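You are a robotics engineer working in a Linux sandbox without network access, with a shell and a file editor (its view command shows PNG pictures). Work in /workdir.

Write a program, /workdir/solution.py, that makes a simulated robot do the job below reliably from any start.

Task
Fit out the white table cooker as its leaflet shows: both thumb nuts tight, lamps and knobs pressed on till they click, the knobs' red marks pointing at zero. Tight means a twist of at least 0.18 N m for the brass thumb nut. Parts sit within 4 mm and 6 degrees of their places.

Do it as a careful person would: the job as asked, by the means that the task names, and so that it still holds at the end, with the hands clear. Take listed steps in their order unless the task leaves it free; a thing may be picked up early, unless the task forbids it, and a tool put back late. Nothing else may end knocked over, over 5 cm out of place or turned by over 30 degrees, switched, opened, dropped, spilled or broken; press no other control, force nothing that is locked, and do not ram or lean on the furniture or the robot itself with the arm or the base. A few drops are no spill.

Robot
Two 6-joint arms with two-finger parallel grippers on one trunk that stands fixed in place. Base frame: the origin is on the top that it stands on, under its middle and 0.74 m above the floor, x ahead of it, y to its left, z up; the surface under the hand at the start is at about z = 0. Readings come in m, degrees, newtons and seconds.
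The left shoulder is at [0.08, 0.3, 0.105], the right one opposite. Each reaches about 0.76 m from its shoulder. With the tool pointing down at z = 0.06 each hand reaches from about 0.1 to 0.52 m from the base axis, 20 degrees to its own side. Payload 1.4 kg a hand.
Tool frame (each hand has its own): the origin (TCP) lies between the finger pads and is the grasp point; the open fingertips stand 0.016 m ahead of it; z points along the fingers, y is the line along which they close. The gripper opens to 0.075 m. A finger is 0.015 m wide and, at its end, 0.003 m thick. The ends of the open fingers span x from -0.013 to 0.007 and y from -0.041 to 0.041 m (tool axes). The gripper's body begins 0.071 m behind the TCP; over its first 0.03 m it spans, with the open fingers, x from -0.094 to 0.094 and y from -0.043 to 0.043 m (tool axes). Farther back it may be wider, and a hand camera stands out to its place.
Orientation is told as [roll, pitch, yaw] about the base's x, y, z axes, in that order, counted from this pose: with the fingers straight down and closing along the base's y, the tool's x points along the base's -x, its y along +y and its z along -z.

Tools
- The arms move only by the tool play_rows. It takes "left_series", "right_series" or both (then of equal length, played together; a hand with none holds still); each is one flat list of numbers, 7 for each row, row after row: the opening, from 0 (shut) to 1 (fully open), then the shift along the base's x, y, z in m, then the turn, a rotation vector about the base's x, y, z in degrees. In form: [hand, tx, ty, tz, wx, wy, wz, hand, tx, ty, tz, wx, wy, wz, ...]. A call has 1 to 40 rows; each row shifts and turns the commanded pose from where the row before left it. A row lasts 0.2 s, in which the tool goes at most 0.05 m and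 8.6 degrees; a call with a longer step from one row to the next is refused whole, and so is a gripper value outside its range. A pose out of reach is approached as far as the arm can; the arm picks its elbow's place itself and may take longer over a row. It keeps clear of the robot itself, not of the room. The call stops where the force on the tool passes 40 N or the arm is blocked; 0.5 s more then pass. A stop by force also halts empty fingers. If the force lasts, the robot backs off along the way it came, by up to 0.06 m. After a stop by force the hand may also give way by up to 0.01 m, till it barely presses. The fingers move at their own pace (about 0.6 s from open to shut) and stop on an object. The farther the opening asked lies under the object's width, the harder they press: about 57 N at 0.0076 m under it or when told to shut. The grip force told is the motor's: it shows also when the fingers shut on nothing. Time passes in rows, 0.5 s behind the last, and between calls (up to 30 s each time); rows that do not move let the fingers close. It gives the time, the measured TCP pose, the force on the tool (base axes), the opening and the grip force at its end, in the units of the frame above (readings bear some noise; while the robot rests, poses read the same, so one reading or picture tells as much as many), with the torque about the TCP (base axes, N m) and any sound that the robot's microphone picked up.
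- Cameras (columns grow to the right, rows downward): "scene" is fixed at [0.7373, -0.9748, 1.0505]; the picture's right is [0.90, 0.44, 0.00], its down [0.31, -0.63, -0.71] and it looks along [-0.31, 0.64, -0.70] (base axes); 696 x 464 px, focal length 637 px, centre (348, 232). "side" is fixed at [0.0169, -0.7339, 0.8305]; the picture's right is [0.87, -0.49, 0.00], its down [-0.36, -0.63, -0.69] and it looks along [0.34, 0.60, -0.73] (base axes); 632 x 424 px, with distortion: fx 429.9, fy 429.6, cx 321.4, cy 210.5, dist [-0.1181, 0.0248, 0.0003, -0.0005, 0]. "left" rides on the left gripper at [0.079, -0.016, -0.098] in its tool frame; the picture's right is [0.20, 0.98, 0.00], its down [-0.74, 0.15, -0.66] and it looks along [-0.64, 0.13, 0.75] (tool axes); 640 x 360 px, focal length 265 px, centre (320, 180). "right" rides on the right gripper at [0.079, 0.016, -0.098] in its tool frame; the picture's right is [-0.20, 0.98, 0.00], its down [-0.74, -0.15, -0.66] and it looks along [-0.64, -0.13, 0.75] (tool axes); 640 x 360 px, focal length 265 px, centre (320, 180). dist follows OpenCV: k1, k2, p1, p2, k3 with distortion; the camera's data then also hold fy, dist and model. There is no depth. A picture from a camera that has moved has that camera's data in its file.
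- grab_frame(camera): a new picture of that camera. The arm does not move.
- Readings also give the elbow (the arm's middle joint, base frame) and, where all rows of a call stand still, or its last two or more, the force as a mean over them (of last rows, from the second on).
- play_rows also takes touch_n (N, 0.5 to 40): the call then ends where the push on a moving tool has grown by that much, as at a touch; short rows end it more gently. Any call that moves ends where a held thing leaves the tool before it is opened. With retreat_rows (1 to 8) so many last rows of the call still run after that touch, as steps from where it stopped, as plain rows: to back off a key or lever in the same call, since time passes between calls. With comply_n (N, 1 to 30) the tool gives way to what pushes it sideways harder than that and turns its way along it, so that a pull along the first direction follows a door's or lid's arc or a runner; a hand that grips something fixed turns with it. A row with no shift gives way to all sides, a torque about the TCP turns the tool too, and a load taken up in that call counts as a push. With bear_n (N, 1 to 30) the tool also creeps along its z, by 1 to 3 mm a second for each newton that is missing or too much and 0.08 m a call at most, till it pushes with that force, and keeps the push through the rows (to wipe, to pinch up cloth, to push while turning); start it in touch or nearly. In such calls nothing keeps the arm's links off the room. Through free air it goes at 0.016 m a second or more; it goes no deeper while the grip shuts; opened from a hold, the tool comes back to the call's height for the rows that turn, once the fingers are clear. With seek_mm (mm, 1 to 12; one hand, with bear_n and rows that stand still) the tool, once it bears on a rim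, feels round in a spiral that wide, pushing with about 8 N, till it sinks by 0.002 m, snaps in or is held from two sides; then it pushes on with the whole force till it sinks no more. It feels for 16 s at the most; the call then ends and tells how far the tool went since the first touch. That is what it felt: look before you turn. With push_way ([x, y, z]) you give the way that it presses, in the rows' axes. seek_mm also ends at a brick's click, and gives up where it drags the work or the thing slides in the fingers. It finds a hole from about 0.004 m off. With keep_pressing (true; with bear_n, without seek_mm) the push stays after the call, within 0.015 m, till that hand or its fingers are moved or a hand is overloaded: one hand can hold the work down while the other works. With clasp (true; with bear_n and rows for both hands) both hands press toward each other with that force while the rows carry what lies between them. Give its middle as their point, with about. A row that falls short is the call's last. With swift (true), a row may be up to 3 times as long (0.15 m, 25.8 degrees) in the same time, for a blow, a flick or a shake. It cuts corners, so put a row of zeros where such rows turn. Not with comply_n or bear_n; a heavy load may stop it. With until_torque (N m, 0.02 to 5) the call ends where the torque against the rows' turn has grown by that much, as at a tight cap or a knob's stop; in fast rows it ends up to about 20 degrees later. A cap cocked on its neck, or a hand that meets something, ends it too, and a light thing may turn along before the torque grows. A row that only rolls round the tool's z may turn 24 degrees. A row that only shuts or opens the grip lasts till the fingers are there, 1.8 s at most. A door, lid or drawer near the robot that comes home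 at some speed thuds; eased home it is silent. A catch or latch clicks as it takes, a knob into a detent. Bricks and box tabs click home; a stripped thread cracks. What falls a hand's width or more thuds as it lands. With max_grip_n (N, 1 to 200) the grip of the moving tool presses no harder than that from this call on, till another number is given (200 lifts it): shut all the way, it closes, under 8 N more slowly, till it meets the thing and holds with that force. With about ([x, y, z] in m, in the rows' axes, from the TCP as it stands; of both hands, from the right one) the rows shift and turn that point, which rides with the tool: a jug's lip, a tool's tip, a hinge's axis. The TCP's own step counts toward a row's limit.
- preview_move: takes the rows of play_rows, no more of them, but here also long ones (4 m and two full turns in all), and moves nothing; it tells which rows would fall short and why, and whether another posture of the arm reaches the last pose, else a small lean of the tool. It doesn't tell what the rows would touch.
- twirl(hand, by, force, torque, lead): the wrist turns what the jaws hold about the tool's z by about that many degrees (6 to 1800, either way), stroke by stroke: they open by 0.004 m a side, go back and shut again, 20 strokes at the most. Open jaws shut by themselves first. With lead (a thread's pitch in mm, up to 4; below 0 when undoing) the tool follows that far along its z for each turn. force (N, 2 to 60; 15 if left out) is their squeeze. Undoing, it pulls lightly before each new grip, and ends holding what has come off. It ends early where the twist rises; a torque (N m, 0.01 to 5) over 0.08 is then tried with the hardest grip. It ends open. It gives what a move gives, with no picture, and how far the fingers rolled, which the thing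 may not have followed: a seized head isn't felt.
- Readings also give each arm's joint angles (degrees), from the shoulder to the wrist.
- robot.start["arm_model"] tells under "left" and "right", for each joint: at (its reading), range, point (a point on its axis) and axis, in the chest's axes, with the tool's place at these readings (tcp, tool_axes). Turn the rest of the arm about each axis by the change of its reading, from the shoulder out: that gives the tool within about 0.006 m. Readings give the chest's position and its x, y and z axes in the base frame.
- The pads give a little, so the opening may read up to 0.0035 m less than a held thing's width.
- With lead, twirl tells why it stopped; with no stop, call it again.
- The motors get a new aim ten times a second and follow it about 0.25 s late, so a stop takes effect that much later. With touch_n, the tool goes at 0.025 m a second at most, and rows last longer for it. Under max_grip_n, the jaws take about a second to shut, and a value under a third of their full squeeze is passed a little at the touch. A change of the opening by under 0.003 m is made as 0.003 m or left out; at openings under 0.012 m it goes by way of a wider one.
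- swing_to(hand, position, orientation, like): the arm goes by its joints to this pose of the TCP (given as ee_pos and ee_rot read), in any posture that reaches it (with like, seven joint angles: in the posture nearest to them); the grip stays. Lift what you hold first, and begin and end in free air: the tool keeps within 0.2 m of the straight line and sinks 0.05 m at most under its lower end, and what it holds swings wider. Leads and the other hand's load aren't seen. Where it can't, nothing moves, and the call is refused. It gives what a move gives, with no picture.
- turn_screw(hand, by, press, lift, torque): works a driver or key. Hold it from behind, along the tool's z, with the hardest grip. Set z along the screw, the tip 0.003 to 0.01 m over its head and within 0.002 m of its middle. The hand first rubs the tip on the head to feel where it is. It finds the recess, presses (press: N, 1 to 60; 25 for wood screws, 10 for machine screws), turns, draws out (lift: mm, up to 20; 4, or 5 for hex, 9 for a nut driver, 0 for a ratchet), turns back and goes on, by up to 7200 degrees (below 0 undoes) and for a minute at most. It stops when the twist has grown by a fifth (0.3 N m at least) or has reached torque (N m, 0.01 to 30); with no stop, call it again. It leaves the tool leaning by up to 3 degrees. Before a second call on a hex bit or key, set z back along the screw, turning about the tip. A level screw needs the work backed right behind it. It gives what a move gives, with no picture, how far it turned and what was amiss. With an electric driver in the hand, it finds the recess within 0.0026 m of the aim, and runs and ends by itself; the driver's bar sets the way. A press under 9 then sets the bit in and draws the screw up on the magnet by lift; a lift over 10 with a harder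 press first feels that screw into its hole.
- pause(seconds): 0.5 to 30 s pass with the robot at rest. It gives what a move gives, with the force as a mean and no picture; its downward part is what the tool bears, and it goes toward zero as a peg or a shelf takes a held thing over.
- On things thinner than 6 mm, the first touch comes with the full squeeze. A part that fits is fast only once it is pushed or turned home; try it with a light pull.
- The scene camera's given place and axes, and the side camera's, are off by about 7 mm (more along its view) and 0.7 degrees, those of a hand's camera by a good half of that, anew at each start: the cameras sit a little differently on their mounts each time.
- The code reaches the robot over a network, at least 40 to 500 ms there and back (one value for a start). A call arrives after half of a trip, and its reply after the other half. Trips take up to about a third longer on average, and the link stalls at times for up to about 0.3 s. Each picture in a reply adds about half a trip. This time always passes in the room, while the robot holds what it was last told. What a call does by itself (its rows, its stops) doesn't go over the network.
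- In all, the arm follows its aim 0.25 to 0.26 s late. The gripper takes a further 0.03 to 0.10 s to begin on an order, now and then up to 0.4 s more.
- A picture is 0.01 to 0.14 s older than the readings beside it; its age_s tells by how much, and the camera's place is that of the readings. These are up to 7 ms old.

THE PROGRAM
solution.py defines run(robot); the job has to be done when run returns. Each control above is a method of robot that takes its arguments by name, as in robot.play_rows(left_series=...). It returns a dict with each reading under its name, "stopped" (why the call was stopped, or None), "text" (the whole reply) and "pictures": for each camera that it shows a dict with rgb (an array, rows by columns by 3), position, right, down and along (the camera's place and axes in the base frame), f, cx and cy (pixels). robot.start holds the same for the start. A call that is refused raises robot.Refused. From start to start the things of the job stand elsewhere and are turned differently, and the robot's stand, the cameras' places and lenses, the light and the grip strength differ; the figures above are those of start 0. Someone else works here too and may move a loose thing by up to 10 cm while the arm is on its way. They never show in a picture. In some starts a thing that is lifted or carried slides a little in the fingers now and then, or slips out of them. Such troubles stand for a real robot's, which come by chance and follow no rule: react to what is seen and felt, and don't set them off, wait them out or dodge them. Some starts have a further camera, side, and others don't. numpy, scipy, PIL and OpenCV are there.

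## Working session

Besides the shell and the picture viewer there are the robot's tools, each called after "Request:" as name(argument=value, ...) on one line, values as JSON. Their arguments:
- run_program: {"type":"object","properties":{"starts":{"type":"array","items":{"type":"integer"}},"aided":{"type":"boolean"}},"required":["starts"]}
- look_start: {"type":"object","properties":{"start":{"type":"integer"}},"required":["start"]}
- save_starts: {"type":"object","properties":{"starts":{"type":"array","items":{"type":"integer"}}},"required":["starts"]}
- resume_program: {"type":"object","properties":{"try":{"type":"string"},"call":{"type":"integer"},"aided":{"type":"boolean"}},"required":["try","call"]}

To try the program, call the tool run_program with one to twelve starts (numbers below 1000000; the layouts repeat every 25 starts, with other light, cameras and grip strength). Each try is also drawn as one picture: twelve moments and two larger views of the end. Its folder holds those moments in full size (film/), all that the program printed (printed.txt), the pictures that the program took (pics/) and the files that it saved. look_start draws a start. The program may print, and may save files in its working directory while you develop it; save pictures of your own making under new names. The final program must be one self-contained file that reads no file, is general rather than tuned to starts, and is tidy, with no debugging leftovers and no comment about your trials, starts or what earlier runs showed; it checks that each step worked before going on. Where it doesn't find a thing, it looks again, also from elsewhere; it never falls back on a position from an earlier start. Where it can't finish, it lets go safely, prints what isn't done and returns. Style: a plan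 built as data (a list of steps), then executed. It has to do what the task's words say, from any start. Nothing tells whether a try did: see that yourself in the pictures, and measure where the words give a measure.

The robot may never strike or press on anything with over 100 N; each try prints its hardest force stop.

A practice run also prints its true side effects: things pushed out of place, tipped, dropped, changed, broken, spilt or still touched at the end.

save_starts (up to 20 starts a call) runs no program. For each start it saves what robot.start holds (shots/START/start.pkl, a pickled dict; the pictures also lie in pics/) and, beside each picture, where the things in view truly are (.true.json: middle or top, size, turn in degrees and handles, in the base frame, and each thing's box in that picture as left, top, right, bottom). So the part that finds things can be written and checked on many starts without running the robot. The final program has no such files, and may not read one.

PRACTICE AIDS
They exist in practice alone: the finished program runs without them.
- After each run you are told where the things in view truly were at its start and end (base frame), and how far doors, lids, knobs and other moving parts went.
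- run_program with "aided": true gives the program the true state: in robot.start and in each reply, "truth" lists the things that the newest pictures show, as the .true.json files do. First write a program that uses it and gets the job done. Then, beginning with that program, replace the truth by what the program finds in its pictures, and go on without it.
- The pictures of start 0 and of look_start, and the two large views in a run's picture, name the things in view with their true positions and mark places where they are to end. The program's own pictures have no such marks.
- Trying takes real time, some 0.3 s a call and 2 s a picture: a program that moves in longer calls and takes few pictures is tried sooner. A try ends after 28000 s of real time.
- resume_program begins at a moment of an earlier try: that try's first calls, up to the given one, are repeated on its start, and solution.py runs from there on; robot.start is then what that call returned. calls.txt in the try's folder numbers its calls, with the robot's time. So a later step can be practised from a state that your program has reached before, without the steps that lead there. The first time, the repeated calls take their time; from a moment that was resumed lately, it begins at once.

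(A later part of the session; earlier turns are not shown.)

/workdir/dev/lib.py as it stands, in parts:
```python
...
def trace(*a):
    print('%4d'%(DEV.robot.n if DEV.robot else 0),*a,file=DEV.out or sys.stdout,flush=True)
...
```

Request:
run_program(starts=[51,52,53,56,57,58,61,62,65,67,69,73])

```text
start 51: the program ran to its end; ended at 1361 s after 830 calls; force stops 0; side effects: th lamp orange is still touched; picture: runs/013_start51/film.png
truly, at the start (base frame, m): table cooker pan middle [0.346, 0.056, 0.027], turned 90.0 degrees; support spring middle [0.398, -0.417, 0.007], turned 174.0 degrees; support spring middle [0.355, -0.347, 0.018], turned -158.0 degrees; support spring middle [0.431, -0.298, 0.018], turned 26.0 degrees; cooker element middle [0.229, -0.295, 0.023], turned 180.0 degrees; energy regulator middle [0.462, 0.465, 0.032], turned -52.0 degrees; support spring middle [0.493, -0.343, 0.007], turned 88.0 degrees; support spring middle [0.357, -0.202, 0.018], turned -101.0 degrees; support spring middle [0.358, -0.29, 0.018], turned 177.0 degrees; cooker element middle [0.229, 0.38, 0.023], turned 180.0 degrees; energy regulator middle [0.454, 0.401, 0.032], turned -170.0 degrees; porcelain terminal block middle [0.456, 0.304, 0.018], turned 90.0 degrees; suppressor capacitor middle [0.275, 0.513, 0.008], turned -2.0 degrees; control panel middle [0.14, 0.016, 0.026], turned 86.0 degrees; brass thumb nut middle [0.406, 0.304, 0.015], turned 150.0 degrees; control knob middle [0.381, 0.404, 0.017], turned 90.0 degrees
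truly, at the end (base frame, m): table cooker pan middle [0.346, 0.056, 0.027], turned 90.0 degrees; support spring middle [0.398, -0.417, 0.007], turned 174.0 degrees; support spring middle [0.355, -0.349, 0.018], turned -159.0 degrees; support spring middle [0.431, -0.301, 0.018], turned 25.0 degrees; cooker element middle [0.229, -0.296, 0.023], turned 179.0 degrees; energy regulator middle [0.462, 0.465, 0.032], turned -52.0 degrees; support spring middle [0.493, -0.343, 0.007], turned 88.0 degrees; support spring middle [0.358, -0.204, 0.018], turned -101.0 degrees; support spring middle [0.358, -0.292, 0.018], turned 177.0 degrees; cooker element middle [0.229, 0.38, 0.023], turned -180.0 degrees; energy regulator middle [0.454, 0.401, 0.032], turned -170.0 degrees; porcelain terminal block middle [0.441, 0.343, 0.018], turned 90.0 degrees; suppressor capacitor middle [0.275, 0.513, 0.008], turned -2.0 degrees; control panel middle [0.453, 0.055, 0.038], turned 90.0 degrees; brass thumb nut middle [0.452, -0.11, 0.05], turned 94.0 degrees; control knob middle [0.381, 0.404, 0.017], turned 90.0 degrees
NOT DONE control panel
NOT DONE orange lamp
calls 830 real 2099 cpu 73

start 52: the program ran to its end; ended at 1314 s after 675 calls; force stops 0; side effects: th knob l is still touched; th panel does not stay where it was left; picture: runs/013_start52/film.png
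truly, at the start (base frame, m): table cooker pan middle [0.326, -0.01, 0.027], turned 90.0 degrees; support spring middle [0.46, -0.434, 0.018], turned 17.0 degrees; support spring middle [0.486, -0.239, 0.01], turned 45.0 degrees; support spring middle [0.404, -0.236, 0.01], turned 44.0 degrees; cooker element middle [0.229, -0.345, 0.023], turned 180.0 degrees; energy regulator middle [0.469, 0.433, 0.032], turned -150.0 degrees; support spring middle [0.467, -0.336, 0.018], turned -89.0 degrees; support spring middle [0.348, -0.377, 0.018], turned 158.0 degrees; support spring middle [0.485, -0.392, 0.01], turned -46.0 degrees; cooker element middle [0.229, 0.33, 0.023], turned 180.0 degrees; energy regulator middle [0.449, 0.328, 0.032], turned 90.0 degrees; porcelain terminal block middle [0.486, 0.24, 0.016], turned 166.0 degrees; suppressor capacitor middle [0.407, 0.248, 0.019], turned 90.0 degrees; control panel middle [0.131, -0.01, 0.026], turned 90.0 degrees; brass thumb nut middle [0.359, 0.244, 0.015], turned -90.0 degrees; control knob middle [0.392, 0.348, 0.017], turned 130.0 degrees
truly, at the end (base frame, m): table cooker pan middle [0.326, -0.01, 0.027], turned 90.0 degrees; support spring middle [0.46, -0.434, 0.018], turned 17.0 degrees; support spring middle [0.486, -0.239, 0.01], turned 45.0 degrees; support spring middle [0.404, -0.236, 0.01], turned 44.0 degrees; cooker element middle [0.229, -0.345, 0.023], turned 180.0 degrees; energy regulator middle [0.324, 0.4, 0.122], turned -112.0 degrees; support spring middle [0.467, -0.336, 0.018], turned -89.0 degrees; support spring middle [0.348, -0.377, 0.018], turned 158.0 degrees; support spring middle [0.485, -0.392, 0.01], turned -46.0 degrees; cooker element middle [0.229, 0.33, 0.023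], turned 180.0 degrees; energy regulator middle [0.433, -0.109, 0.032], turned 90.0 degrees; porcelain terminal block middle [0.214, -0.01, 0.018], turned 89.0 degrees; suppressor capacitor middle [0.393, -0.011, 0.019], turned 90.0 degrees; control panel middle [0.4, 0.456, 0.15], turned -145.0 degrees; brass thumb nut middle [0.359, 0.244, 0.015], turned -90.0 degrees; control knob middle [0.317, 0.397, 0.14], turned -117.0 degrees
NOT DONE control panel
NOT DONE orange lamp
NOT DONE left knob
calls 675 real 2223 cpu 98

start 53: the program ran to its end; ended at 793 s after 496 calls; force stops 0; side effects: none; picture: runs/013_start53/film.png
truly, at the start (base frame, m): table cooker pan middle [0.333, 0.004, 0.027], turned 90.0 degrees; support spring middle [0.311, -0.455, 0.01], turned -78.0 degrees; support spring middle [0.212, -0.455, 0.01], turned -12.0 degrees; support spring middle [0.425, -0.33, 0.018], turned -44.0 degrees; cooker element middle [0.229, -0.345, 0.023], turned 180.0 degrees; energy regulator middle [0.449, 0.402, 0.032], turned 90.0 degrees; support spring middle [0.408, -0.442, 0.018], turned -12.0 degrees; support spring middle [0.361, -0.306, 0.018], turned 96.0 degrees; support spring middle [0.353, -0.463, 0.007], turned 2.0 degrees; cooker element middle [0.229, 0.33, 0.023], turned 180.0 degrees; energy regulator middle [0.449, 0.328, 0.032], turned 90.0 degrees; porcelain terminal block middle [0.456, 0.254, 0.018], turned 90.0 degrees; suppressor capacitor middle [0.407, 0.248, 0.019], turned 90.0 degrees; control panel middle [0.134, -0.002, 0.026], turned 90.0 degrees; brass thumb nut middle [0.359, 0.244, 0.015], turned -90.0 degrees; control knob middle [0.381, 0.354, 0.017], turned 90.0 degrees
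truly, at the end (base frame, m): table cooker pan middle [0.333, 0.004, 0.027], turned 90.0 degrees; support spring middle [0.311, -0.455, 0.01], turned -78.0 degrees; support spring middle [0.212, -0.455, 0.01], turned -12.0 degrees; support spring middle [0.293, 0.058, 0.018], turned 7.0 degrees; cooker element middle [0.308, -0.095, 0.036], turned -179.0 degrees; energy regulator middle [0.449, 0.402, 0.032], turned 90.0 degrees; support spring middle [0.371, 0.101, 0.018], turned -158.0 degrees; support spring middle [0.292, 0.148, 0.018], turned 7.0 degrees; support spring middle [0.353, -0.463, 0.007], turned 2.0 degrees; cooker element middle [0.229, 0.33, 0.023], turned -180.0 degrees; energy regulator middle [0.449, 0.328, 0.032], turned 90.0 degrees; porcelain terminal block middle [0.221, 0.003, 0.018], turned -90.0 degrees; suppressor capacitor middle [0.399, 0.004, 0.019], turned -90.0 degrees; control panel middle [0.134, -0.002, 0.026], turned 90.0 degrees; brass thumb nut middle [0.359, 0.244, 0.015], turned -90.0 degrees; control knob middle [0.381, 0.354, 0.017], turned 90.0 degrees
calls 496 real 1581 cpu 72

start 56: the program ran to its end; ended at 295 s after 132 calls; force stops 0; side effects: th panel is still touched; picture: runs/013_start56/film.png
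truly, at the start (base frame, m): table cooker pan middle [0.326, -0.007, 0.027], turned 90.0 degrees; support spring middle [0.499, -0.394, 0.007], turned 91.0 degrees; support spring middle [0.438, -0.467, 0.007], turned -172.0 degrees; support spring middle [0.356, -0.375, 0.018], turned -102.0 degrees; cooker element middle [0.229, -0.345, 0.023], turned 180.0 degrees; energy regulator middle [0.486, 0.447, 0.028], turned 66.0 degrees; support spring middle [0.471, -0.468, 0.007], turned 174.0 degrees; support spring middle [0.437, -0.382, 0.018], turned -140.0 degrees; support spring middle [0.39, -0.467, 0.007], turned -174.0 degrees; cooker element middle [0.229, 0.33, 0.023], turned 180.0 degrees; energy regulator middle [0.439, 0.358, 0.032], turned 161.0 degrees; porcelain terminal block middle [0.456, 0.254, 0.018], turned 90.0 degrees; suppressor capacitor middle [0.407, 0.248, 0.019], turned 90.0 degrees; control panel middle [0.131, -0.01, 0.026], turned 90.0 degrees; brass thumb nut middle [0.359, 0.244, 0.015], turned -90.0 degrees; control knob middle [0.381, 0.354, 0.017], turned 90.0 degrees
truly, at the end (base frame, m): table cooker pan middle [0.326, -0.007, 0.027], turned 90.0 degrees; support spring middle [0.499, -0.394, 0.007], turned 91.0 degrees; support spring middle [0.438, -0.467, 0.007], turned -172.0 degrees; cooker element middle [0.229, -0.345, 0.023], turned 180.0 degrees; energy regulator middle [0.433, 0.091, 0.032], turned 91.0 degrees; support spring middle [0.471, -0.468, 0.007], turned 174.0 degrees; support spring middle [0.437, -0.382, 0.018], turned -140.0 degrees; support spring middle [0.39, -0.467, 0.007], turned -174.0 degrees; cooker element middle [0.229, 0.33, 0.023], turned 180.0 degrees; energy regulator middle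 [0.433, -0.106, 0.032], turned 90.0 degrees; porcelain terminal block middle [0.456, 0.254, 0.018], turned 90.0 degrees; suppressor capacitor middle [0.407, 0.248, 0.019], turned 90.0 degrees; control panel middle [0.36, -0.407, 0.14], turned -20.0 degrees; brass thumb nut middle [0.359, 0.244, 0.015], turned -90.0 degrees; control knob middle [0.381, 0.354, 0.017], turned 90.0 degrees; orange pilot lamp middle [0.402, -0.238, 0.014], turned 18.0 degrees
NOT DONE control panel
calls 132 real 427 cpu 37

start 57: the program ran to its end; ended at 972 s after 420 calls; force stops 1, the hardest at 40 N; side effects: th lamp orange is still touched; picture: runs/013_start57/film.png
truly, at the start (base frame, m): table cooker pan middle [0.326, -0.01, 0.027], turned 90.0 degrees; support spring middle [0.376, -0.454, 0.01], turned -150.0 degrees; support spring middle [0.475, -0.351, 0.018], turned 81.0 degrees; support spring middle [0.424, -0.228, 0.007], turned -177.0 degrees; cooker element middle [0.229, -0.345, 0.023], turned 180.0 degrees; energy regulator middle [0.47, 0.4, 0.032], turned -78.0 degrees; support spring middle [0.467, -0.225, 0.007], turned -2.0 degrees; support spring middle [0.21, -0.467, 0.007], turned -176.0 degrees; support spring middle [0.395, -0.224, 0.007], turned 175.0 degrees; cooker element middle [0.229, 0.33, 0.023], turned 180.0 degrees; energy regulator middle [0.493, 0.318, 0.028], turned -82.0 degrees; porcelain terminal block middle [0.456, 0.254, 0.018], turned 90.0 degrees; suppressor capacitor middle [0.42, 0.345, 0.019], turned 94.0 degrees; control panel middle [0.131, -0.01, 0.026], turned 90.0 degrees; brass thumb nut middle [0.359, 0.244, 0.015], turned -90.0 degrees; control knob middle [0.381, 0.354, 0.017],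 turned 90.0 degrees
truly, at the end (base frame, m): table cooker pan middle [0.326, -0.01, 0.027], turned 90.0 degrees; support spring middle [0.376, -0.454, 0.01], turned -150.0 degrees; support spring middle [0.475, -0.351, 0.018], turned 81.0 degrees; support spring middle [0.424, -0.228, 0.007], turned -177.0 degrees; cooker element middle [0.229, -0.345, 0.023], turned 180.0 degrees; energy regulator middle [0.47, 0.4, 0.032], turned -78.0 degrees; support spring middle [0.467, -0.225, 0.007], turned -2.0 degrees; support spring middle [0.21, -0.467, 0.007], turned -176.0 degrees; support spring middle [0.395, -0.224, 0.007], turned 175.0 degrees; cooker element middle [0.229, 0.33, 0.023], turned 180.0 degrees; energy regulator middle [0.493, 0.318, 0.028], turned -82.0 degrees; porcelain terminal block middle [0.456, 0.254, 0.018], turned 90.0 degrees; suppressor capacitor middle [0.42, 0.345, 0.019], turned 94.0 degrees; control panel middle [0.432, -0.009, 0.038], turned 90.0 degrees; brass thumb nut middle [0.432, -0.176, 0.046], turned 29.0 degrees; control knob middle [0.381, 0.354, 0.017], turned 90.0 degrees
NOT DONE control panel
NOT DONE orange lamp
calls 420 real 1764 cpu 63

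start 58: the program ran to its end; ended at 732 s after 456 calls; force stops 0; side effects: th block is still touched; picture: runs/013_start58/film.png
truly, at the start (base frame, m): table cooker pan middle [0.337, -0.011, 0.027], turned 90.0 degrees; support spring middle [0.413, -0.419, 0.018], turned -40.0 degrees; support spring middle [0.475, -0.371, 0.018], turned 129.0 degrees; support spring middle [0.349, -0.247, 0.018], turned 43.0 degrees; cooker element middle [0.229, -0.345, 0.023], turned 180.0 degrees; energy regulator middle [0.491, 0.432, 0.029], turned -153.0 degrees; support spring middle [0.449, -0.464, 0.007], turned -8.0 degrees; support spring middle [0.254, -0.224, 0.007], turned -178.0 degrees; support spring middle [0.336, -0.455, 0.01], turned -47.0 degrees; cooker element middle [0.229, 0.33, 0.023], turned -180.0 degrees; energy regulator middle [0.419, 0.278, 0.032], turned 43.0 degrees; porcelain terminal block middle [0.5, 0.237, 0.011], turned 82.0 degrees; suppressor capacitor middle [0.463, 0.381, 0.019], turned -17.0 degrees; control panel middle [0.133, -0.027, 0.026], turned 95.0 degrees; brass thumb nut middle [0.359, 0.244, 0.015], turned -90.0 degrees; control knob middle [0.388, 0.365, 0.017], turned 125.0 degrees
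truly, at the end (base frame, m): table cooker pan middle [0.337, -0.011, 0.027], turned 90.0 degrees; support spring middle [0.374, 0.088, 0.018], turned 105.0 degrees; support spring middle [0.297, 0.041, 0.018], turned -8.0 degrees; support spring middle [0.297, 0.133, 0.018], turned -34.0 degrees; cooker element middle [0.312, -0.108, 0.036], turned 180.0 degrees; energy regulator middle [0.49, 0.429, 0.029], turned -154.0 degrees; support spring middle [0.449, -0.464, 0.007], turned -8.0 degrees; support spring middle [0.254, -0.224, 0.007], turned -178.0 degrees; support spring middle [0.336, -0.455, 0.01], turned -47.0 degrees; cooker element middle [0.229, 0.33, 0.023], turned 180.0 degrees; energy regulator middle [0.419, 0.278, 0.032], turned 43.0 degrees; porcelain terminal block middle [0.316, 0.392, 0.135], turned -161.0 degrees; suppressor capacitor middle [0.404, -0.01, 0.019], turned -90.0 degrees; control panel middle [0.133, -0.027, 0.026], turned 95.0 degrees; brass thumb nut middle [0.359, 0.244, 0.015], turned -90.0 degrees; control knob middle [0.388, 0.365, 0.017], turned 125.0 degrees
NOT DONE terminal block
calls 456 real 1462 cpu 75

start 61: the program ran to its end; ended at 1071 s after 766 calls; force stops 1, the hardest at 40 N; side effects: th knob r is still touched; picture: runs/013_start61/film.png
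truly, at the start (base frame, m): table cooker pan middle [0.34, -0.013, 0.027], turned 91.0 degrees; support spring middle [0.393, -0.334, 0.018], turned 59.0 degrees; support spring middle [0.376, -0.444, 0.018], turned 90.0 degrees; support spring middle [0.444, -0.228, 0.007], turned -1.0 degrees; cooker element middle [0.229, -0.345, 0.023], turned 180.0 degrees; energy regulator middle [0.449, 0.402, 0.032], turned 90.0 degrees; support spring middle [0.471, -0.355, 0.018], turned -148.0 degrees; support spring middle [0.392, -0.248, 0.018], turned -13.0 degrees; support spring middle [0.355, -0.39, 0.018], turned 165.0 degrees; cooker element middle [0.229, 0.33, 0.023], turned 180.0 degrees; energy regulator middle [0.449, 0.328, 0.032], turned 90.0 degrees; porcelain terminal block middle [0.484, 0.235, 0.016], turned -136.0 degrees; suppressor capacitor middle [0.407, 0.248, 0.019], turned 90.0 degrees; control panel middle [0.14, 0.014, 0.026], turned 91.0 degrees; brass thumb nut middle [0.352, 0.212, 0.012], turned -7.0 degrees; control knob middle [0.381, 0.354, 0.017], turned 90.0 degrees
truly, at the end (base frame, m): table cooker pan middle [0.34, -0.013, 0.027], turned 91.0 degrees; support spring middle [0.393, -0.334, 0.018], turned 59.0 degrees; support spring middle [0.376, -0.444, 0.018], turned 90.0 degrees; support spring middle [0.444, -0.228, 0.007], turned 0.0 degrees; cooker element middle [0.229, -0.345, 0.023], turned 180.0 degrees; energy regulator middle [0.43, 0.087, 0.025], turned 87.0 degrees; support spring middle [0.471, -0.355, 0.018], turned -148.0 degrees; support spring middle [0.392, -0.248, 0.018], turned -13.0 degrees; support spring middle [0.355, -0.39, 0.018], turned 165.0 degrees; cooker element middle [0.229, 0.33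, 0.023], turned 180.0 degrees; energy regulator middle [0.347, -0.099, 0.031], turned 73.0 degrees; porcelain terminal block middle [0.484, 0.235, 0.016], turned -136.0 degrees; suppressor capacitor middle [0.407, 0.248, 0.019], turned 90.0 degrees; control panel middle [0.37, -0.003, 0.033], turned 73.0 degrees; brass thumb nut middle [0.352, 0.212, 0.012], turned -7.0 degrees; control knob middle [0.328, -0.093, 0.037], turned 71.0 degrees
NOT DONE right knob
NOT DONE left knob
calls 766 real 1886 cpu 78

start 62: the program ran to its end; ended at 1605 s after 793 calls; force stops 1, the hardest at 40 N; side effects: th lamp orange is still touched; picture: runs/013_start62/film.png
truly, at the start (base frame, m): table cooker pan middle [0.326, -0.01, 0.027], turned 90.0 degrees; support spring middle [0.353, -0.327, 0.018], turned 10.0 degrees; support spring middle [0.493, -0.379, 0.007], turned 88.0 degrees; support spring middle [0.43, -0.228, 0.007], turned -1.0 degrees; cooker element middle [0.229, -0.345, 0.023], turned 180.0 degrees; energy regulator middle [0.45, 0.43, 0.032], turned -176.0 degrees; support spring middle [0.349, -0.406, 0.018], turned -146.0 degrees; support spring middle [0.484, -0.413, 0.01], turned -98.0 degrees; support spring middle [0.442, -0.403, 0.018], turned -174.0 degrees; cooker element middle [0.229, 0.33, 0.023], turned 180.0 degrees; energy regulator middle [0.487, 0.319, 0.029], turned -107.0 degrees; porcelain terminal block middle [0.456, 0.254, 0.018], turned 90.0 degrees; suppressor capacitor middle [0.292, 0.451, 0.008], turned 170.0 degrees; control panel middle [0.131, -0.01, 0.026], turned 90.0 degrees; brass thumb nut middle [0.399, 0.251, 0.015], turned 14.0 degrees; control knob middle [0.381, 0.354,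 0.017], turned 90.0 degrees
truly, at the end (base frame, m): table cooker pan middle [0.326, -0.01, 0.027], turned 90.0 degrees; support spring middle [0.353, -0.327, 0.018], turned 10.0 degrees; support spring middle [0.493, -0.379, 0.007], turned 88.0 degrees; support spring middle [0.43, -0.228, 0.007], turned -1.0 degrees; cooker element middle [0.229, -0.345, 0.023], turned -180.0 degrees; energy regulator middle [0.431, -0.109, 0.032], turned 90.0 degrees; support spring middle [0.349, -0.406, 0.018], turned -146.0 degrees; support spring middle [0.484, -0.413, 0.01], turned -98.0 degrees; support spring middle [0.442, -0.403, 0.018], turned -174.0 degrees; cooker element middle [0.229, 0.33, 0.023], turned 180.0 degrees; energy regulator middle [0.433, 0.088, 0.032], turned 90.0 degrees; porcelain terminal block middle [0.214, -0.01, 0.018], turned -90.0 degrees; suppressor capacitor middle [0.392, -0.01, 0.019], turned 90.0 degrees; control panel middle [0.431, -0.009, 0.038], turned 90.0 degrees; brass thumb nut middle [0.399, 0.251, 0.015], turned 14.0 degrees; control knob middle [0.381, 0.354, 0.017], turned 90.0 degrees
NOT DONE orange lamp
calls 793 real 2632 cpu 79

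start 65: the program ran to its end; ended at 400 s after 204 calls; force stops 0; side effects: none; picture: runs/013_start65/film.png
truly, at the start (base frame, m): table cooker pan middle [0.349, -0.008, 0.027], turned 89.0 degrees; support spring middle [0.385, -0.361, 0.018], turned -95.0 degrees; support spring middle [0.415, -0.307, 0.018], turned 137.0 degrees; support spring middle [0.445, -0.465, 0.007], turned 179.0 degrees; cooker element middle [0.229, -0.345, 0.023], turned 180.0 degrees; energy regulator middle [0.439, 0.382, 0.032], turned 2.0 degrees; support spring middle [0.387, -0.235, 0.01], turned -172.0 degrees; support spring middle [0.485, -0.36, 0.01], turned 73.0 degrees; support spring middle [0.402, -0.462, 0.007], turned 0.0 degrees; cooker element middle [0.229, 0.33, 0.023], turned 180.0 degrees; energy regulator middle [0.449, 0.328, 0.032], turned 90.0 degrees; porcelain terminal block middle [0.481, 0.261, 0.017], turned -123.0 degrees; suppressor capacitor middle [0.493, 0.393, 0.008], turned -134.0 degrees; control panel middle [0.14, 0.0, 0.026], turned 90.0 degrees; brass thumb nut middle [0.359, 0.244, 0.015], turned -90.0 degrees; control knob middle [0.381, 0.354, 0.017], turned 90.0 degrees
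truly, at the end (base frame, m): table cooker pan middle [0.349, -0.008, 0.027], turned 89.0 degrees; support spring middle [0.387, 0.09, 0.018], turned 1.0 degrees; support spring middle [0.31, 0.045, 0.018], turned 7.0 degrees; support spring middle [0.445, -0.465, 0.007], turned 179.0 degrees; cooker element middle [0.322, -0.104, 0.036], turned 179.0 degrees; energy regulator middle [0.439, 0.382, 0.032], turned 2.0 degrees; support spring middle [0.31, 0.137, 0.018], turned 166.0 degrees; support spring middle [0.485, -0.36, 0.01], turned 73.0 degrees; support spring middle [0.402, -0.462, 0.007], turned 0.0 degrees; cooker element middle [0.229, 0.33, 0.023], turned -180.0 degrees; energy regulator middle [0.449, 0.328, 0.032], turned 90.0 degrees; porcelain terminal block middle [0.237, -0.007, 0.018], turned -89.0 degrees; suppressor capacitor middle [0.415, -0.008, 0.019], turned -91.0 degrees; control panel middle [0.14, 0.0, 0.026], turned 90.0 degrees; brass thumb nut middle [0.359, 0.244, 0.015], turned -90.0 degrees; control knob middle [0.381, 0.354, 0.017], turned 90.0 degrees
calls 204 real 669 cpu 52

start 67: the program ran to its end; ended at 940 s after 379 calls; force stops 0; side effects: th lamp orange is still touched; picture: runs/013_start67/film.png
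truly, at the start (base frame, m): table cooker pan middle [0.35, 0.001, 0.027], turned 90.0 degrees; support spring middle [0.493, -0.287, 0.007], turned -94.0 degrees; support spring middle [0.492, -0.346, 0.007], turned -90.0 degrees; support spring middle [0.37, -0.315, 0.018], turned 100.0 degrees; cooker element middle [0.229, -0.345, 0.023], turned 180.0 degrees; energy regulator middle [0.461, 0.447, 0.029], turned 73.0 degrees; support spring middle [0.49, -0.447, 0.007], turned 68.0 degrees; support spring middle [0.347, -0.273, 0.018], turned -23.0 degrees; support spring middle [0.354, -0.352, 0.018], turned 47.0 degrees; cooker element middle [0.229, 0.33, 0.023], turned 180.0 degrees; energy regulator middle [0.485, 0.37, 0.03], turned -54.0 degrees; porcelain terminal block middle [0.459, 0.293, 0.018], turned 136.0 degrees; suppressor capacitor middle [0.407, 0.248, 0.019], turned 90.0 degrees; control panel middle [0.134, -0.031, 0.026], turned 98.0 degrees; brass thumb nut middle [0.359, 0.244, 0.015], turned -90.0 degrees; control knob middle [0.381, 0.354, 0.017], turned 90.0 degrees
truly, at the end (base frame, m): table cooker pan middle [0.35, 0.0, 0.027], turned 90.0 degrees; support spring middle [0.493, -0.287, 0.007], turned -94.0 degrees; support spring middle [0.492, -0.346, 0.007], turned -90.0 degrees; support spring middle [0.37, -0.315, 0.018], turned 100.0 degrees; cooker element middle [0.229, -0.345, 0.023], turned 180.0 degrees; energy regulator middle [0.461, 0.447, 0.029], turned 73.0 degrees; support spring middle [0.49, -0.447, 0.007], turned 68.0 degrees; support spring middle [0.347, -0.273, 0.018], turned -23.0 degrees; support spring middle [0.354, -0.352, 0.018], turned 47.0 degrees; cooker element middle [0.229, 0.33, 0.023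], turned 180.0 degrees; energy regulator middle [0.485, 0.37, 0.03], turned -54.0 degrees; porcelain terminal block middle [0.459, 0.293, 0.018], turned 136.0 degrees; suppressor capacitor middle [0.407, 0.248, 0.019], turned 90.0 degrees; control panel middle [0.456, 0.0, 0.038], turned 91.0 degrees; brass thumb nut middle [0.457, -0.165, 0.046], turned -96.0 degrees; control knob middle [0.381, 0.354, 0.017], turned 90.0 degrees
NOT DONE orange lamp
calls 379 real 1674 cpu 65

start 69: the program ran to its end; ended at 1015 s after 512 calls; force stops 0; side effects: th knob l is still touched; picture: runs/013_start69/film.png
truly, at the start (base frame, m): table cooker pan middle [0.323, 0.001, 0.027], turned 90.0 degrees; support spring middle [0.39, -0.402, 0.018], turned 154.0 degrees; support spring middle [0.349, -0.423, 0.018], turned -151.0 degrees; support spring middle [0.485, -0.241, 0.01], turned 11.0 degrees; cooker element middle [0.229, -0.345, 0.023], turned 180.0 degrees; energy regulator middle [0.439, 0.429, 0.032], turned -86.0 degrees; support spring middle [0.39, -0.222, 0.007], turned -179.0 degrees; support spring middle [0.383, -0.341, 0.018], turned -3.0 degrees; support spring middle [0.24, -0.454, 0.01], turned -26.0 degrees; cooker element middle [0.229, 0.33, 0.023], turned 180.0 degrees; energy regulator middle [0.448, 0.364, 0.032], turned -52.0 degrees; porcelain terminal block middle [0.42, 0.291, 0.018], turned 39.0 degrees; suppressor capacitor middle [0.257, 0.444, 0.016], turned -120.0 degrees; control panel middle [0.131, -0.01, 0.026], turned 90.0 degrees; brass thumb nut middle [0.359, 0.244, 0.015], turned -90.0 degrees; control knob middle [0.381, 0.354, 0.017], turned 90.0 degrees
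truly, at the end (base frame, m): table cooker pan middle [0.288, 0.043, 0.027], turned 108.0 degrees; support spring middle [0.39, -0.402, 0.018], turned 154.0 degrees; support spring middle [0.349, -0.423, 0.018], turned -151.0 degrees; support spring middle [0.485, -0.241, 0.01], turned 11.0 degrees; cooker element middle [0.229, -0.345, 0.023], turned 180.0 degrees; energy regulator middle [0.359, 0.169, 0.032], turned 108.0 degrees; support spring middle [0.39, -0.222, 0.007], turned -179.0 degrees; support spring middle [0.383, -0.341, 0.018], turned -3.0 degrees; support spring middle [0.24, -0.454, 0.01], turned -26.0 degrees; cooker element middle [0.209, 0.357, 0.023], turned -170.0 degrees; energy regulator middle [0.36, 0.474, 0.138], turned 173.0 degrees; porcelain terminal block middle [0.404, 0.351, 0.018], turned 49.0 degrees; suppressor capacitor middle [0.232, 0.481, 0.008], turned -170.0 degrees; control panel middle [0.351, 0.385, 0.105], turned -94.0 degrees; control knob middle [0.357, 0.469, 0.157], turned 173.0 degrees; orange pilot lamp middle [0.425, -0.362, 0.022], turned 90.0 degrees
NOT DONE control panel
NOT DONE right knob
calls 512 real 1855 cpu 62

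start 73: the program ran to its end; ended at 804 s after 429 calls; force stops 0; side effects: th regulator r is still touched; picture: runs/013_start73/film.png
truly, at the start (base frame, m): table cooker pan middle [0.329, 0.003, 0.027], turned 90.0 degrees; support spring middle [0.434, -0.453, 0.01], turned -145.0 degrees; support spring middle [0.369, -0.295, 0.018], turned -167.0 degrees; support spring middle [0.252, -0.455, 0.01], turned 48.0 degrees; cooker element middle [0.229, -0.345, 0.023], turned -180.0 degrees; energy regulator middle [0.449, 0.402, 0.032], turned 90.0 degrees; support spring middle [0.407, -0.333, 0.018], turned -36.0 degrees; support spring middle [0.431, -0.237, 0.01], turned -4.0 degrees; support spring middle [0.356, -0.394, 0.018], turned 107.0 degrees; cooker element middle [0.229, 0.33, 0.023], turned 180.0 degrees; energy regulator middle [0.487, 0.321, 0.029], turned -22.0 degrees; porcelain terminal block middle [0.456, 0.254, 0.018], turned 90.0 degrees; suppressor capacitor middle [0.266, 0.455, 0.008], turned -138.0 degrees; control panel middle [0.129, 0.002, 0.026], turned 87.0 degrees; brass thumb nut middle [0.359, 0.244, 0.015], turned -90.0 degrees; control knob middle [0.396, 0.348, 0.017], turned -145.0 degrees
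truly, at the end (base frame, m): table cooker pan middle [0.329, 0.003, 0.027], turned 90.0 degrees; support spring middle [0.434, -0.453, 0.01], turned -145.0 degrees; support spring middle [0.369, -0.295, 0.018], turned -167.0 degrees; support spring middle [0.252, -0.455, 0.01], turned 48.0 degrees; cooker element middle [0.229, -0.345, 0.023], turned -180.0 degrees; energy regulator middle [0.436, -0.094, 0.032], turned 90.0 degrees; support spring middle [0.407, -0.333, 0.018], turned -36.0 degrees; support spring middle [0.431, -0.237, 0.01], turned -4.0 degrees; support spring middle [0.356, -0.394, 0.018], turned 107.0 degrees; cooker element middle [0.229, 0.33, 0.023], turned 180.0 degrees; energy regulator middle [0.311, 0.396, 0.15], turned 110.0 degrees; porcelain terminal block middle [0.216, 0.003, 0.018], turned -90.0 degrees; suppressor capacitor middle [0.395, 0.004, 0.019], turned -89.0 degrees; control panel middle [0.129, 0.002, 0.026], turned 87.0 degrees; brass thumb nut middle [0.359, 0.244, 0.015], turned -90.0 degrees; control knob middle [0.396, 0.348, 0.017], turned -145.0 degrees
NOT DONE left regulator
calls 429 real 1547 cpu 67
```

```bash
cd /workdir; pkill -f "sleep 20"; sort -k3 -n /tmp/mem.txt | tail -1; cat > dev/t.sh <<'E'
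# t.sh run-glob from-step [lines] [extra exclusion]: filtered trace
f=$(ls -d /workdir/runs/$1 | tail -1)/trace.txt
awk -v s="===== $2 " 'index($0,s){p=1} p' $f | grep -v "${4:-pan sup\|in hand}" | head -${3:-40} | cut -c1-${W:-210}
E
W=700 sh dev/t.sh 013_start67 12 75
```

```text
Mem:            3984        3949         106          13         104          34
  66 ===== 12 control panel
  72 inspect control panel (np.float64(0.71), '[-0.4 0.1 -1.2 | -0.5 0.0 0.2]', array([ 0.054, -0.002,  0.999])) ['#1', '#2', '#3']
  72 plan control panel ['1.06 right', '0.88 left'] tilt 8
  74 track control panel sup 0.90/0.89 n 327 mean 4.9 moved [0.1 1.2 -0.0 | 0.2 0.4 0.0] #4
  75 grip off [-0.8 1.2 0.1 | -0.0 -0.1 -0.4]
  76 width 55.7 of 56.0 force 51 [-0.6 0.9 0.3 | -0.0 0.0 -0.4]
  78 track control panel sup 0.93/0.92 n 237 mean 4.8 moved [0.7 -0.8 0.5 | -0.4 2.6 -0.6] #5
  78 goal quality 1.25
  80 track control panel sup 0.90/0.90 n 242 mean 3.7 moved [-0.4 -0.2 -2.2 | -2.2 -0.6 0.6] #6
  81 stab 0 [0.0 0.2 -1.6 | -0.0 0.0 -0.0] [3.1, 1.9, -1.1]
  82 track control panel sup 0.94/0.89 n 242 mean 3.6 moved [-0.1 -0.4 0.7 | 0.4 -0.9 0.1] #7
  82 seen [0.3 0.3 -0.9 | 0.4 -0.9 0.2] high -2.6 0.7 early 0
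  85 track control panel sup 0.69/0.68 n 348 mean 3.6 moved [0.1 -2.5 -0.2 | -0.8 -0.2 0.1] #8
  85 CHECK control panel [0.1 -2.5 -0.2 | -0.8 -0.2 0.1]
  85 === checkpoint 13 call 85 t 225 real 408
  85 ===== 13 right thumb nut
  85 plan thumb nut ['-9.12 right', '-9.00 left', '0.59 right', '0.75 left'] tilt 0
  88 track thumb nut sup 0.84/0.84 n 89 mean 3.3 moved [-0.4 0.6 -0.0 | 0.0 0.0 -2.1] #9
  89 grip off [0.7 0.0 -1.0 | -0.1 -0.2 0.1]
  90 width 24.6 of 26.0 force 28 [0.7 0.6 0.9 | -0.3 0.1 0.2]
  92 track thumb nut sup 0.76/0.77 n 49 mean 1.8 moved [0.1 0.1 -0.2 | 0.6 0.8 0.9] #10
  92 goal quality -9.6
  92 stopover 1.0 2.869323913431636 [0.334 0.022 0.008]
  97 track thumb nut sup 0.21/0.85 n 84 mean 3.2 moved [1.6 3.8 -0.1 | -0.0 0.0 0.5] #11
  97 plan thumb nut ['1.37 right', '-9.00 left'] tilt 0
 100 track thumb nut sup 0.87/0.87 n 80 mean 4.0 moved [-0.3 -0.5 -0.1 | -0.0 0.0 -0.4] #12
 101 grip off [-1.6 0.2 -2.1 | -0.0 -0.4 -0.2]
 103 grip off [1.0 0.8 -2.5 | -0.2 0.1 0.1]
 105 grip off [0.7 0.1 -1.8 | -0.1 -0.1 -0.0]
 106 width 23.4 of 26.0 force 28 [1.3 -0.9 1.2 | 0.2 0.2 -0.1]
 108 track thumb nut sup 0.80/0.80 n 50 mean 1.5 moved [0.0 -0.1 -0.5 | -0.2 1.8 0.2] #13
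 108 goal quality 1.3
 110 track thumb nut sup 0.81/0.80 n 49 mean 1.3 moved [0.2 -0.1 -0.2 | -0.1 -0.0 -0.6] #14
 111 stab 0 [-3.1 -0.4 10.0 | 0.4 -0.2 0.0] [0.8, 1.1, 5.7]
 112 track thumb nut sup 0.78/0.78 n 49 mean 1.2 moved [0.6 0.1 -0.2 | -0.1 -1.0 0.7] #15
 112 seen [-2.0 -1.2 11.2 | 0.2 -1.4 0.8] high 10.8 11.5 early 0
 113 twirl 314.3 [2.8 3.1 -4.0 | -0.4 -1.3 3.7] None  ['stopped', 'text', 't', 'left_ee_pos', 'left_ee_rot', 'left_contact_force', 'left_mean force', 'left_moment', 'left_grip_width', 'left_grip_force', 'left_joint angles', 'left_elbow', 'right_ee_pos', 'right_ee_rot', 'right_contact_force', 'right_mean force', 'right_moment', 'right_grip_width', 'right_grip_force', 'right_joint angles', 'right_elbow', 'chest position', 'chest axes', 'fingers rolled', 'strokes', 'pictures']
 114 track thumb nut sup 0.16/0.52 n 76 mean 1.5 moved [0.0 0.3 7.6 | -0.4 0.3 -0.0] #16
 115 twirl 377.2 [1.2 3.2 -5.8 | -0.3 -1.7 7.6] None  
 116 track thumb nut sup 0.14/0.56 n 80 mean 1.9 moved [0.1 0.2 6.8 | -0.2 0.0 0.0] #17
 117 twirl 441.5 [4.0 2.9 -4.9 | 2.1 -0.1 -90.5] None  
 118 track thumb nut sup 0.61/0.63 n 85 mean 3.3 moved [-0.1 0.0 4.2 | 0.0 -0.1 -0.0] #18
 119 twirl 521.0 [0.3 0.2 -6.5 | -0.1 -1.6 14.2] the twist at the wrist rose to the torque asked for  
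 120 track thumb nut sup 0.33/0.64 n 71 mean 1.9 moved [-0.0 0.1 3.7 | -0.1 0.6 -0.0] #19
 123 track thumb nut sup 0.80/0.81 n 87 mean 3.3 moved [-1.5 0.1 -0.0 | -0.0 -0.0 0.8] #20
 123 CHECK right thumb nut [-1.5 0.1 -0.0 | -0.0 -0.0 0.8]
 123 === checkpoint 14 call 123 t 526 real 902
 123 ===== 15 orange lamp
 130 inspect orange lamp (np.float64(0.75), '[-0.0 -0.6 0.1 | -0.1 2.2 -0.7]', array([ 0.978, -0.072,  0.196])) ['#21', '#22', '#23']
 130 plan orange lamp ['-9.00 right', '-9.00 left', '0.73 right'] tilt 6
 132 track orange lamp sup 0.86/0.83 n 56 mean 2.4 moved [0.4 -1.0 -0.0 | 0.1 0.0 0.6] #24
 133 grip off [0.4 -0.1 -0.7 | -0.2 0.4 0.0]
 134 width 14.7 of 15.0 force 26 [0.4 -1.0 1.1 | -0.1 0.4 0.0]
 136 track orange lamp sup 0.91/0.91 n 29 mean 1.2 moved [-0.4 0.7 -0.0 | 0.8 -0.0 -1.2] #25
 136 goal quality -9.0
 136 stopover 1.0 2.4000280302908807 [ 0.365 -0.101  0.012]
 141 track orange lamp sup 0.85/0.86 n 73 mean 2.8 moved [1.3 -0.9 -0.0 | -0.0 0.0 -1.6] #26
 141 plan orange lamp ['0.82 right', '-9.00 left'] tilt 41
 143 track orange lamp sup 0.85/0.85 n 35 mean 1.7 moved [-0.8 0.1 0.1 | 0.0 -0.0 -0.2] #27
 144 grip off [0.6 -0.7 0.2 | 0.1 0.2 -0.0]
 145 width 14.7 of 15.0 force 30 [-0.0 -0.1 0.7 | 0.2 0.1 0.1]
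 147 track orange lamp sup 0.86/0.80 n 14 mean 0.4 moved [0.4 0.1 0.4 | -0.7 0.2 -0.3] #28
 147 goal quality 1.0
 149 track orange lamp sup 0.61/0.51 n 11 mean 0.8 moved [-0.2 0.2 -0.1 | 0.3 0.3 -0.1] #29
 150 stab 0 [-0.0 1.6 -2.1 | 0.3 0.0 0.2] [1.0, -0.1, 0.4]
 151 track orange lamp sup 0.74/0.78 n 3 mean 2.4 moved [-0.1 -0.0 0.0 | 0.2 0.5 0.2] #30
 151 seen [0.1 1.7 -2.1 | 0.5 0.4 0.4] high -2.1 -2.0 early 6
 153 push 6 [-1.1 1.7 -9.4 | 0.4 1.1 0.4] [0.9, 0.2, 3.5] {} t: 591.5 left_ee_pos: [0.3132, 0.3923, 0.1512] left_ee_rot: [0.1, -2.2, 20.1] left_contact_force: [0.5, 0.1, 0.0] left_m
 154 push 12 [-1.1 2.0 -11.9 | 0.8 1.3 0.5] [-0.8, -0.6, 9.3] {} t: 593.2 left_ee_pos: [0.3132, 0.3923, 0.1513] left_ee_rot: [0.1, -2.2, 20.1] left_contact_force: [-0.3, 0.4, -0.4] left
 155 push 18 [-1.7 3.3 -14.1 | 1.1 1.4 0.5] [1.2, 0.0, 16.4] {} t: 594.9 left_ee_pos: [0.3132, 0.3923, 0.1513] left_ee_rot: [0.1, -2.2, 20.1] left_contact_force: [-0.3, -0.5, -0.3] lef
 156 push 24 [-2.7 3.5 -17.6 | 1.2 1.8 0.5] [1.8, 1.1, 22.8] {} t: 596.4 left_ee_pos: [0.3132, 0.3922, 0.1513] left_ee_rot: [0.1, -2.2, 20.1] left_contact_force: [0.3, 0.1, 0.5] left_m
 157 push 30 [-4.0 4.1 -22.6 | 1.2 2.2 0.5] [1.5, 1.6, 29.3] {} t: 598.1 left_ee_pos: [0.3132, 0.3922, 0.1513] left_ee_rot: [0.1, -2.2, 20.1] left_contact_force: [-0.1, 0.0, -1.3] left
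 159 track orange lamp sup 0.83/0.83 n 3 mean 2.6 moved [-0.2 0.1 -0.0 | 0.2 0.3 0.1] #31
 161 stab 1 [0.1 1.2 -0.4 | 0.3 -0.1 -0.1] [-0.1, 0.1, 0.2]
 162 track orange lamp sup 0.81/0.45 n 3 mean 2.7 moved [-0.3 0.1 -0.0 | 0.3 0.6 0.2] #32
```

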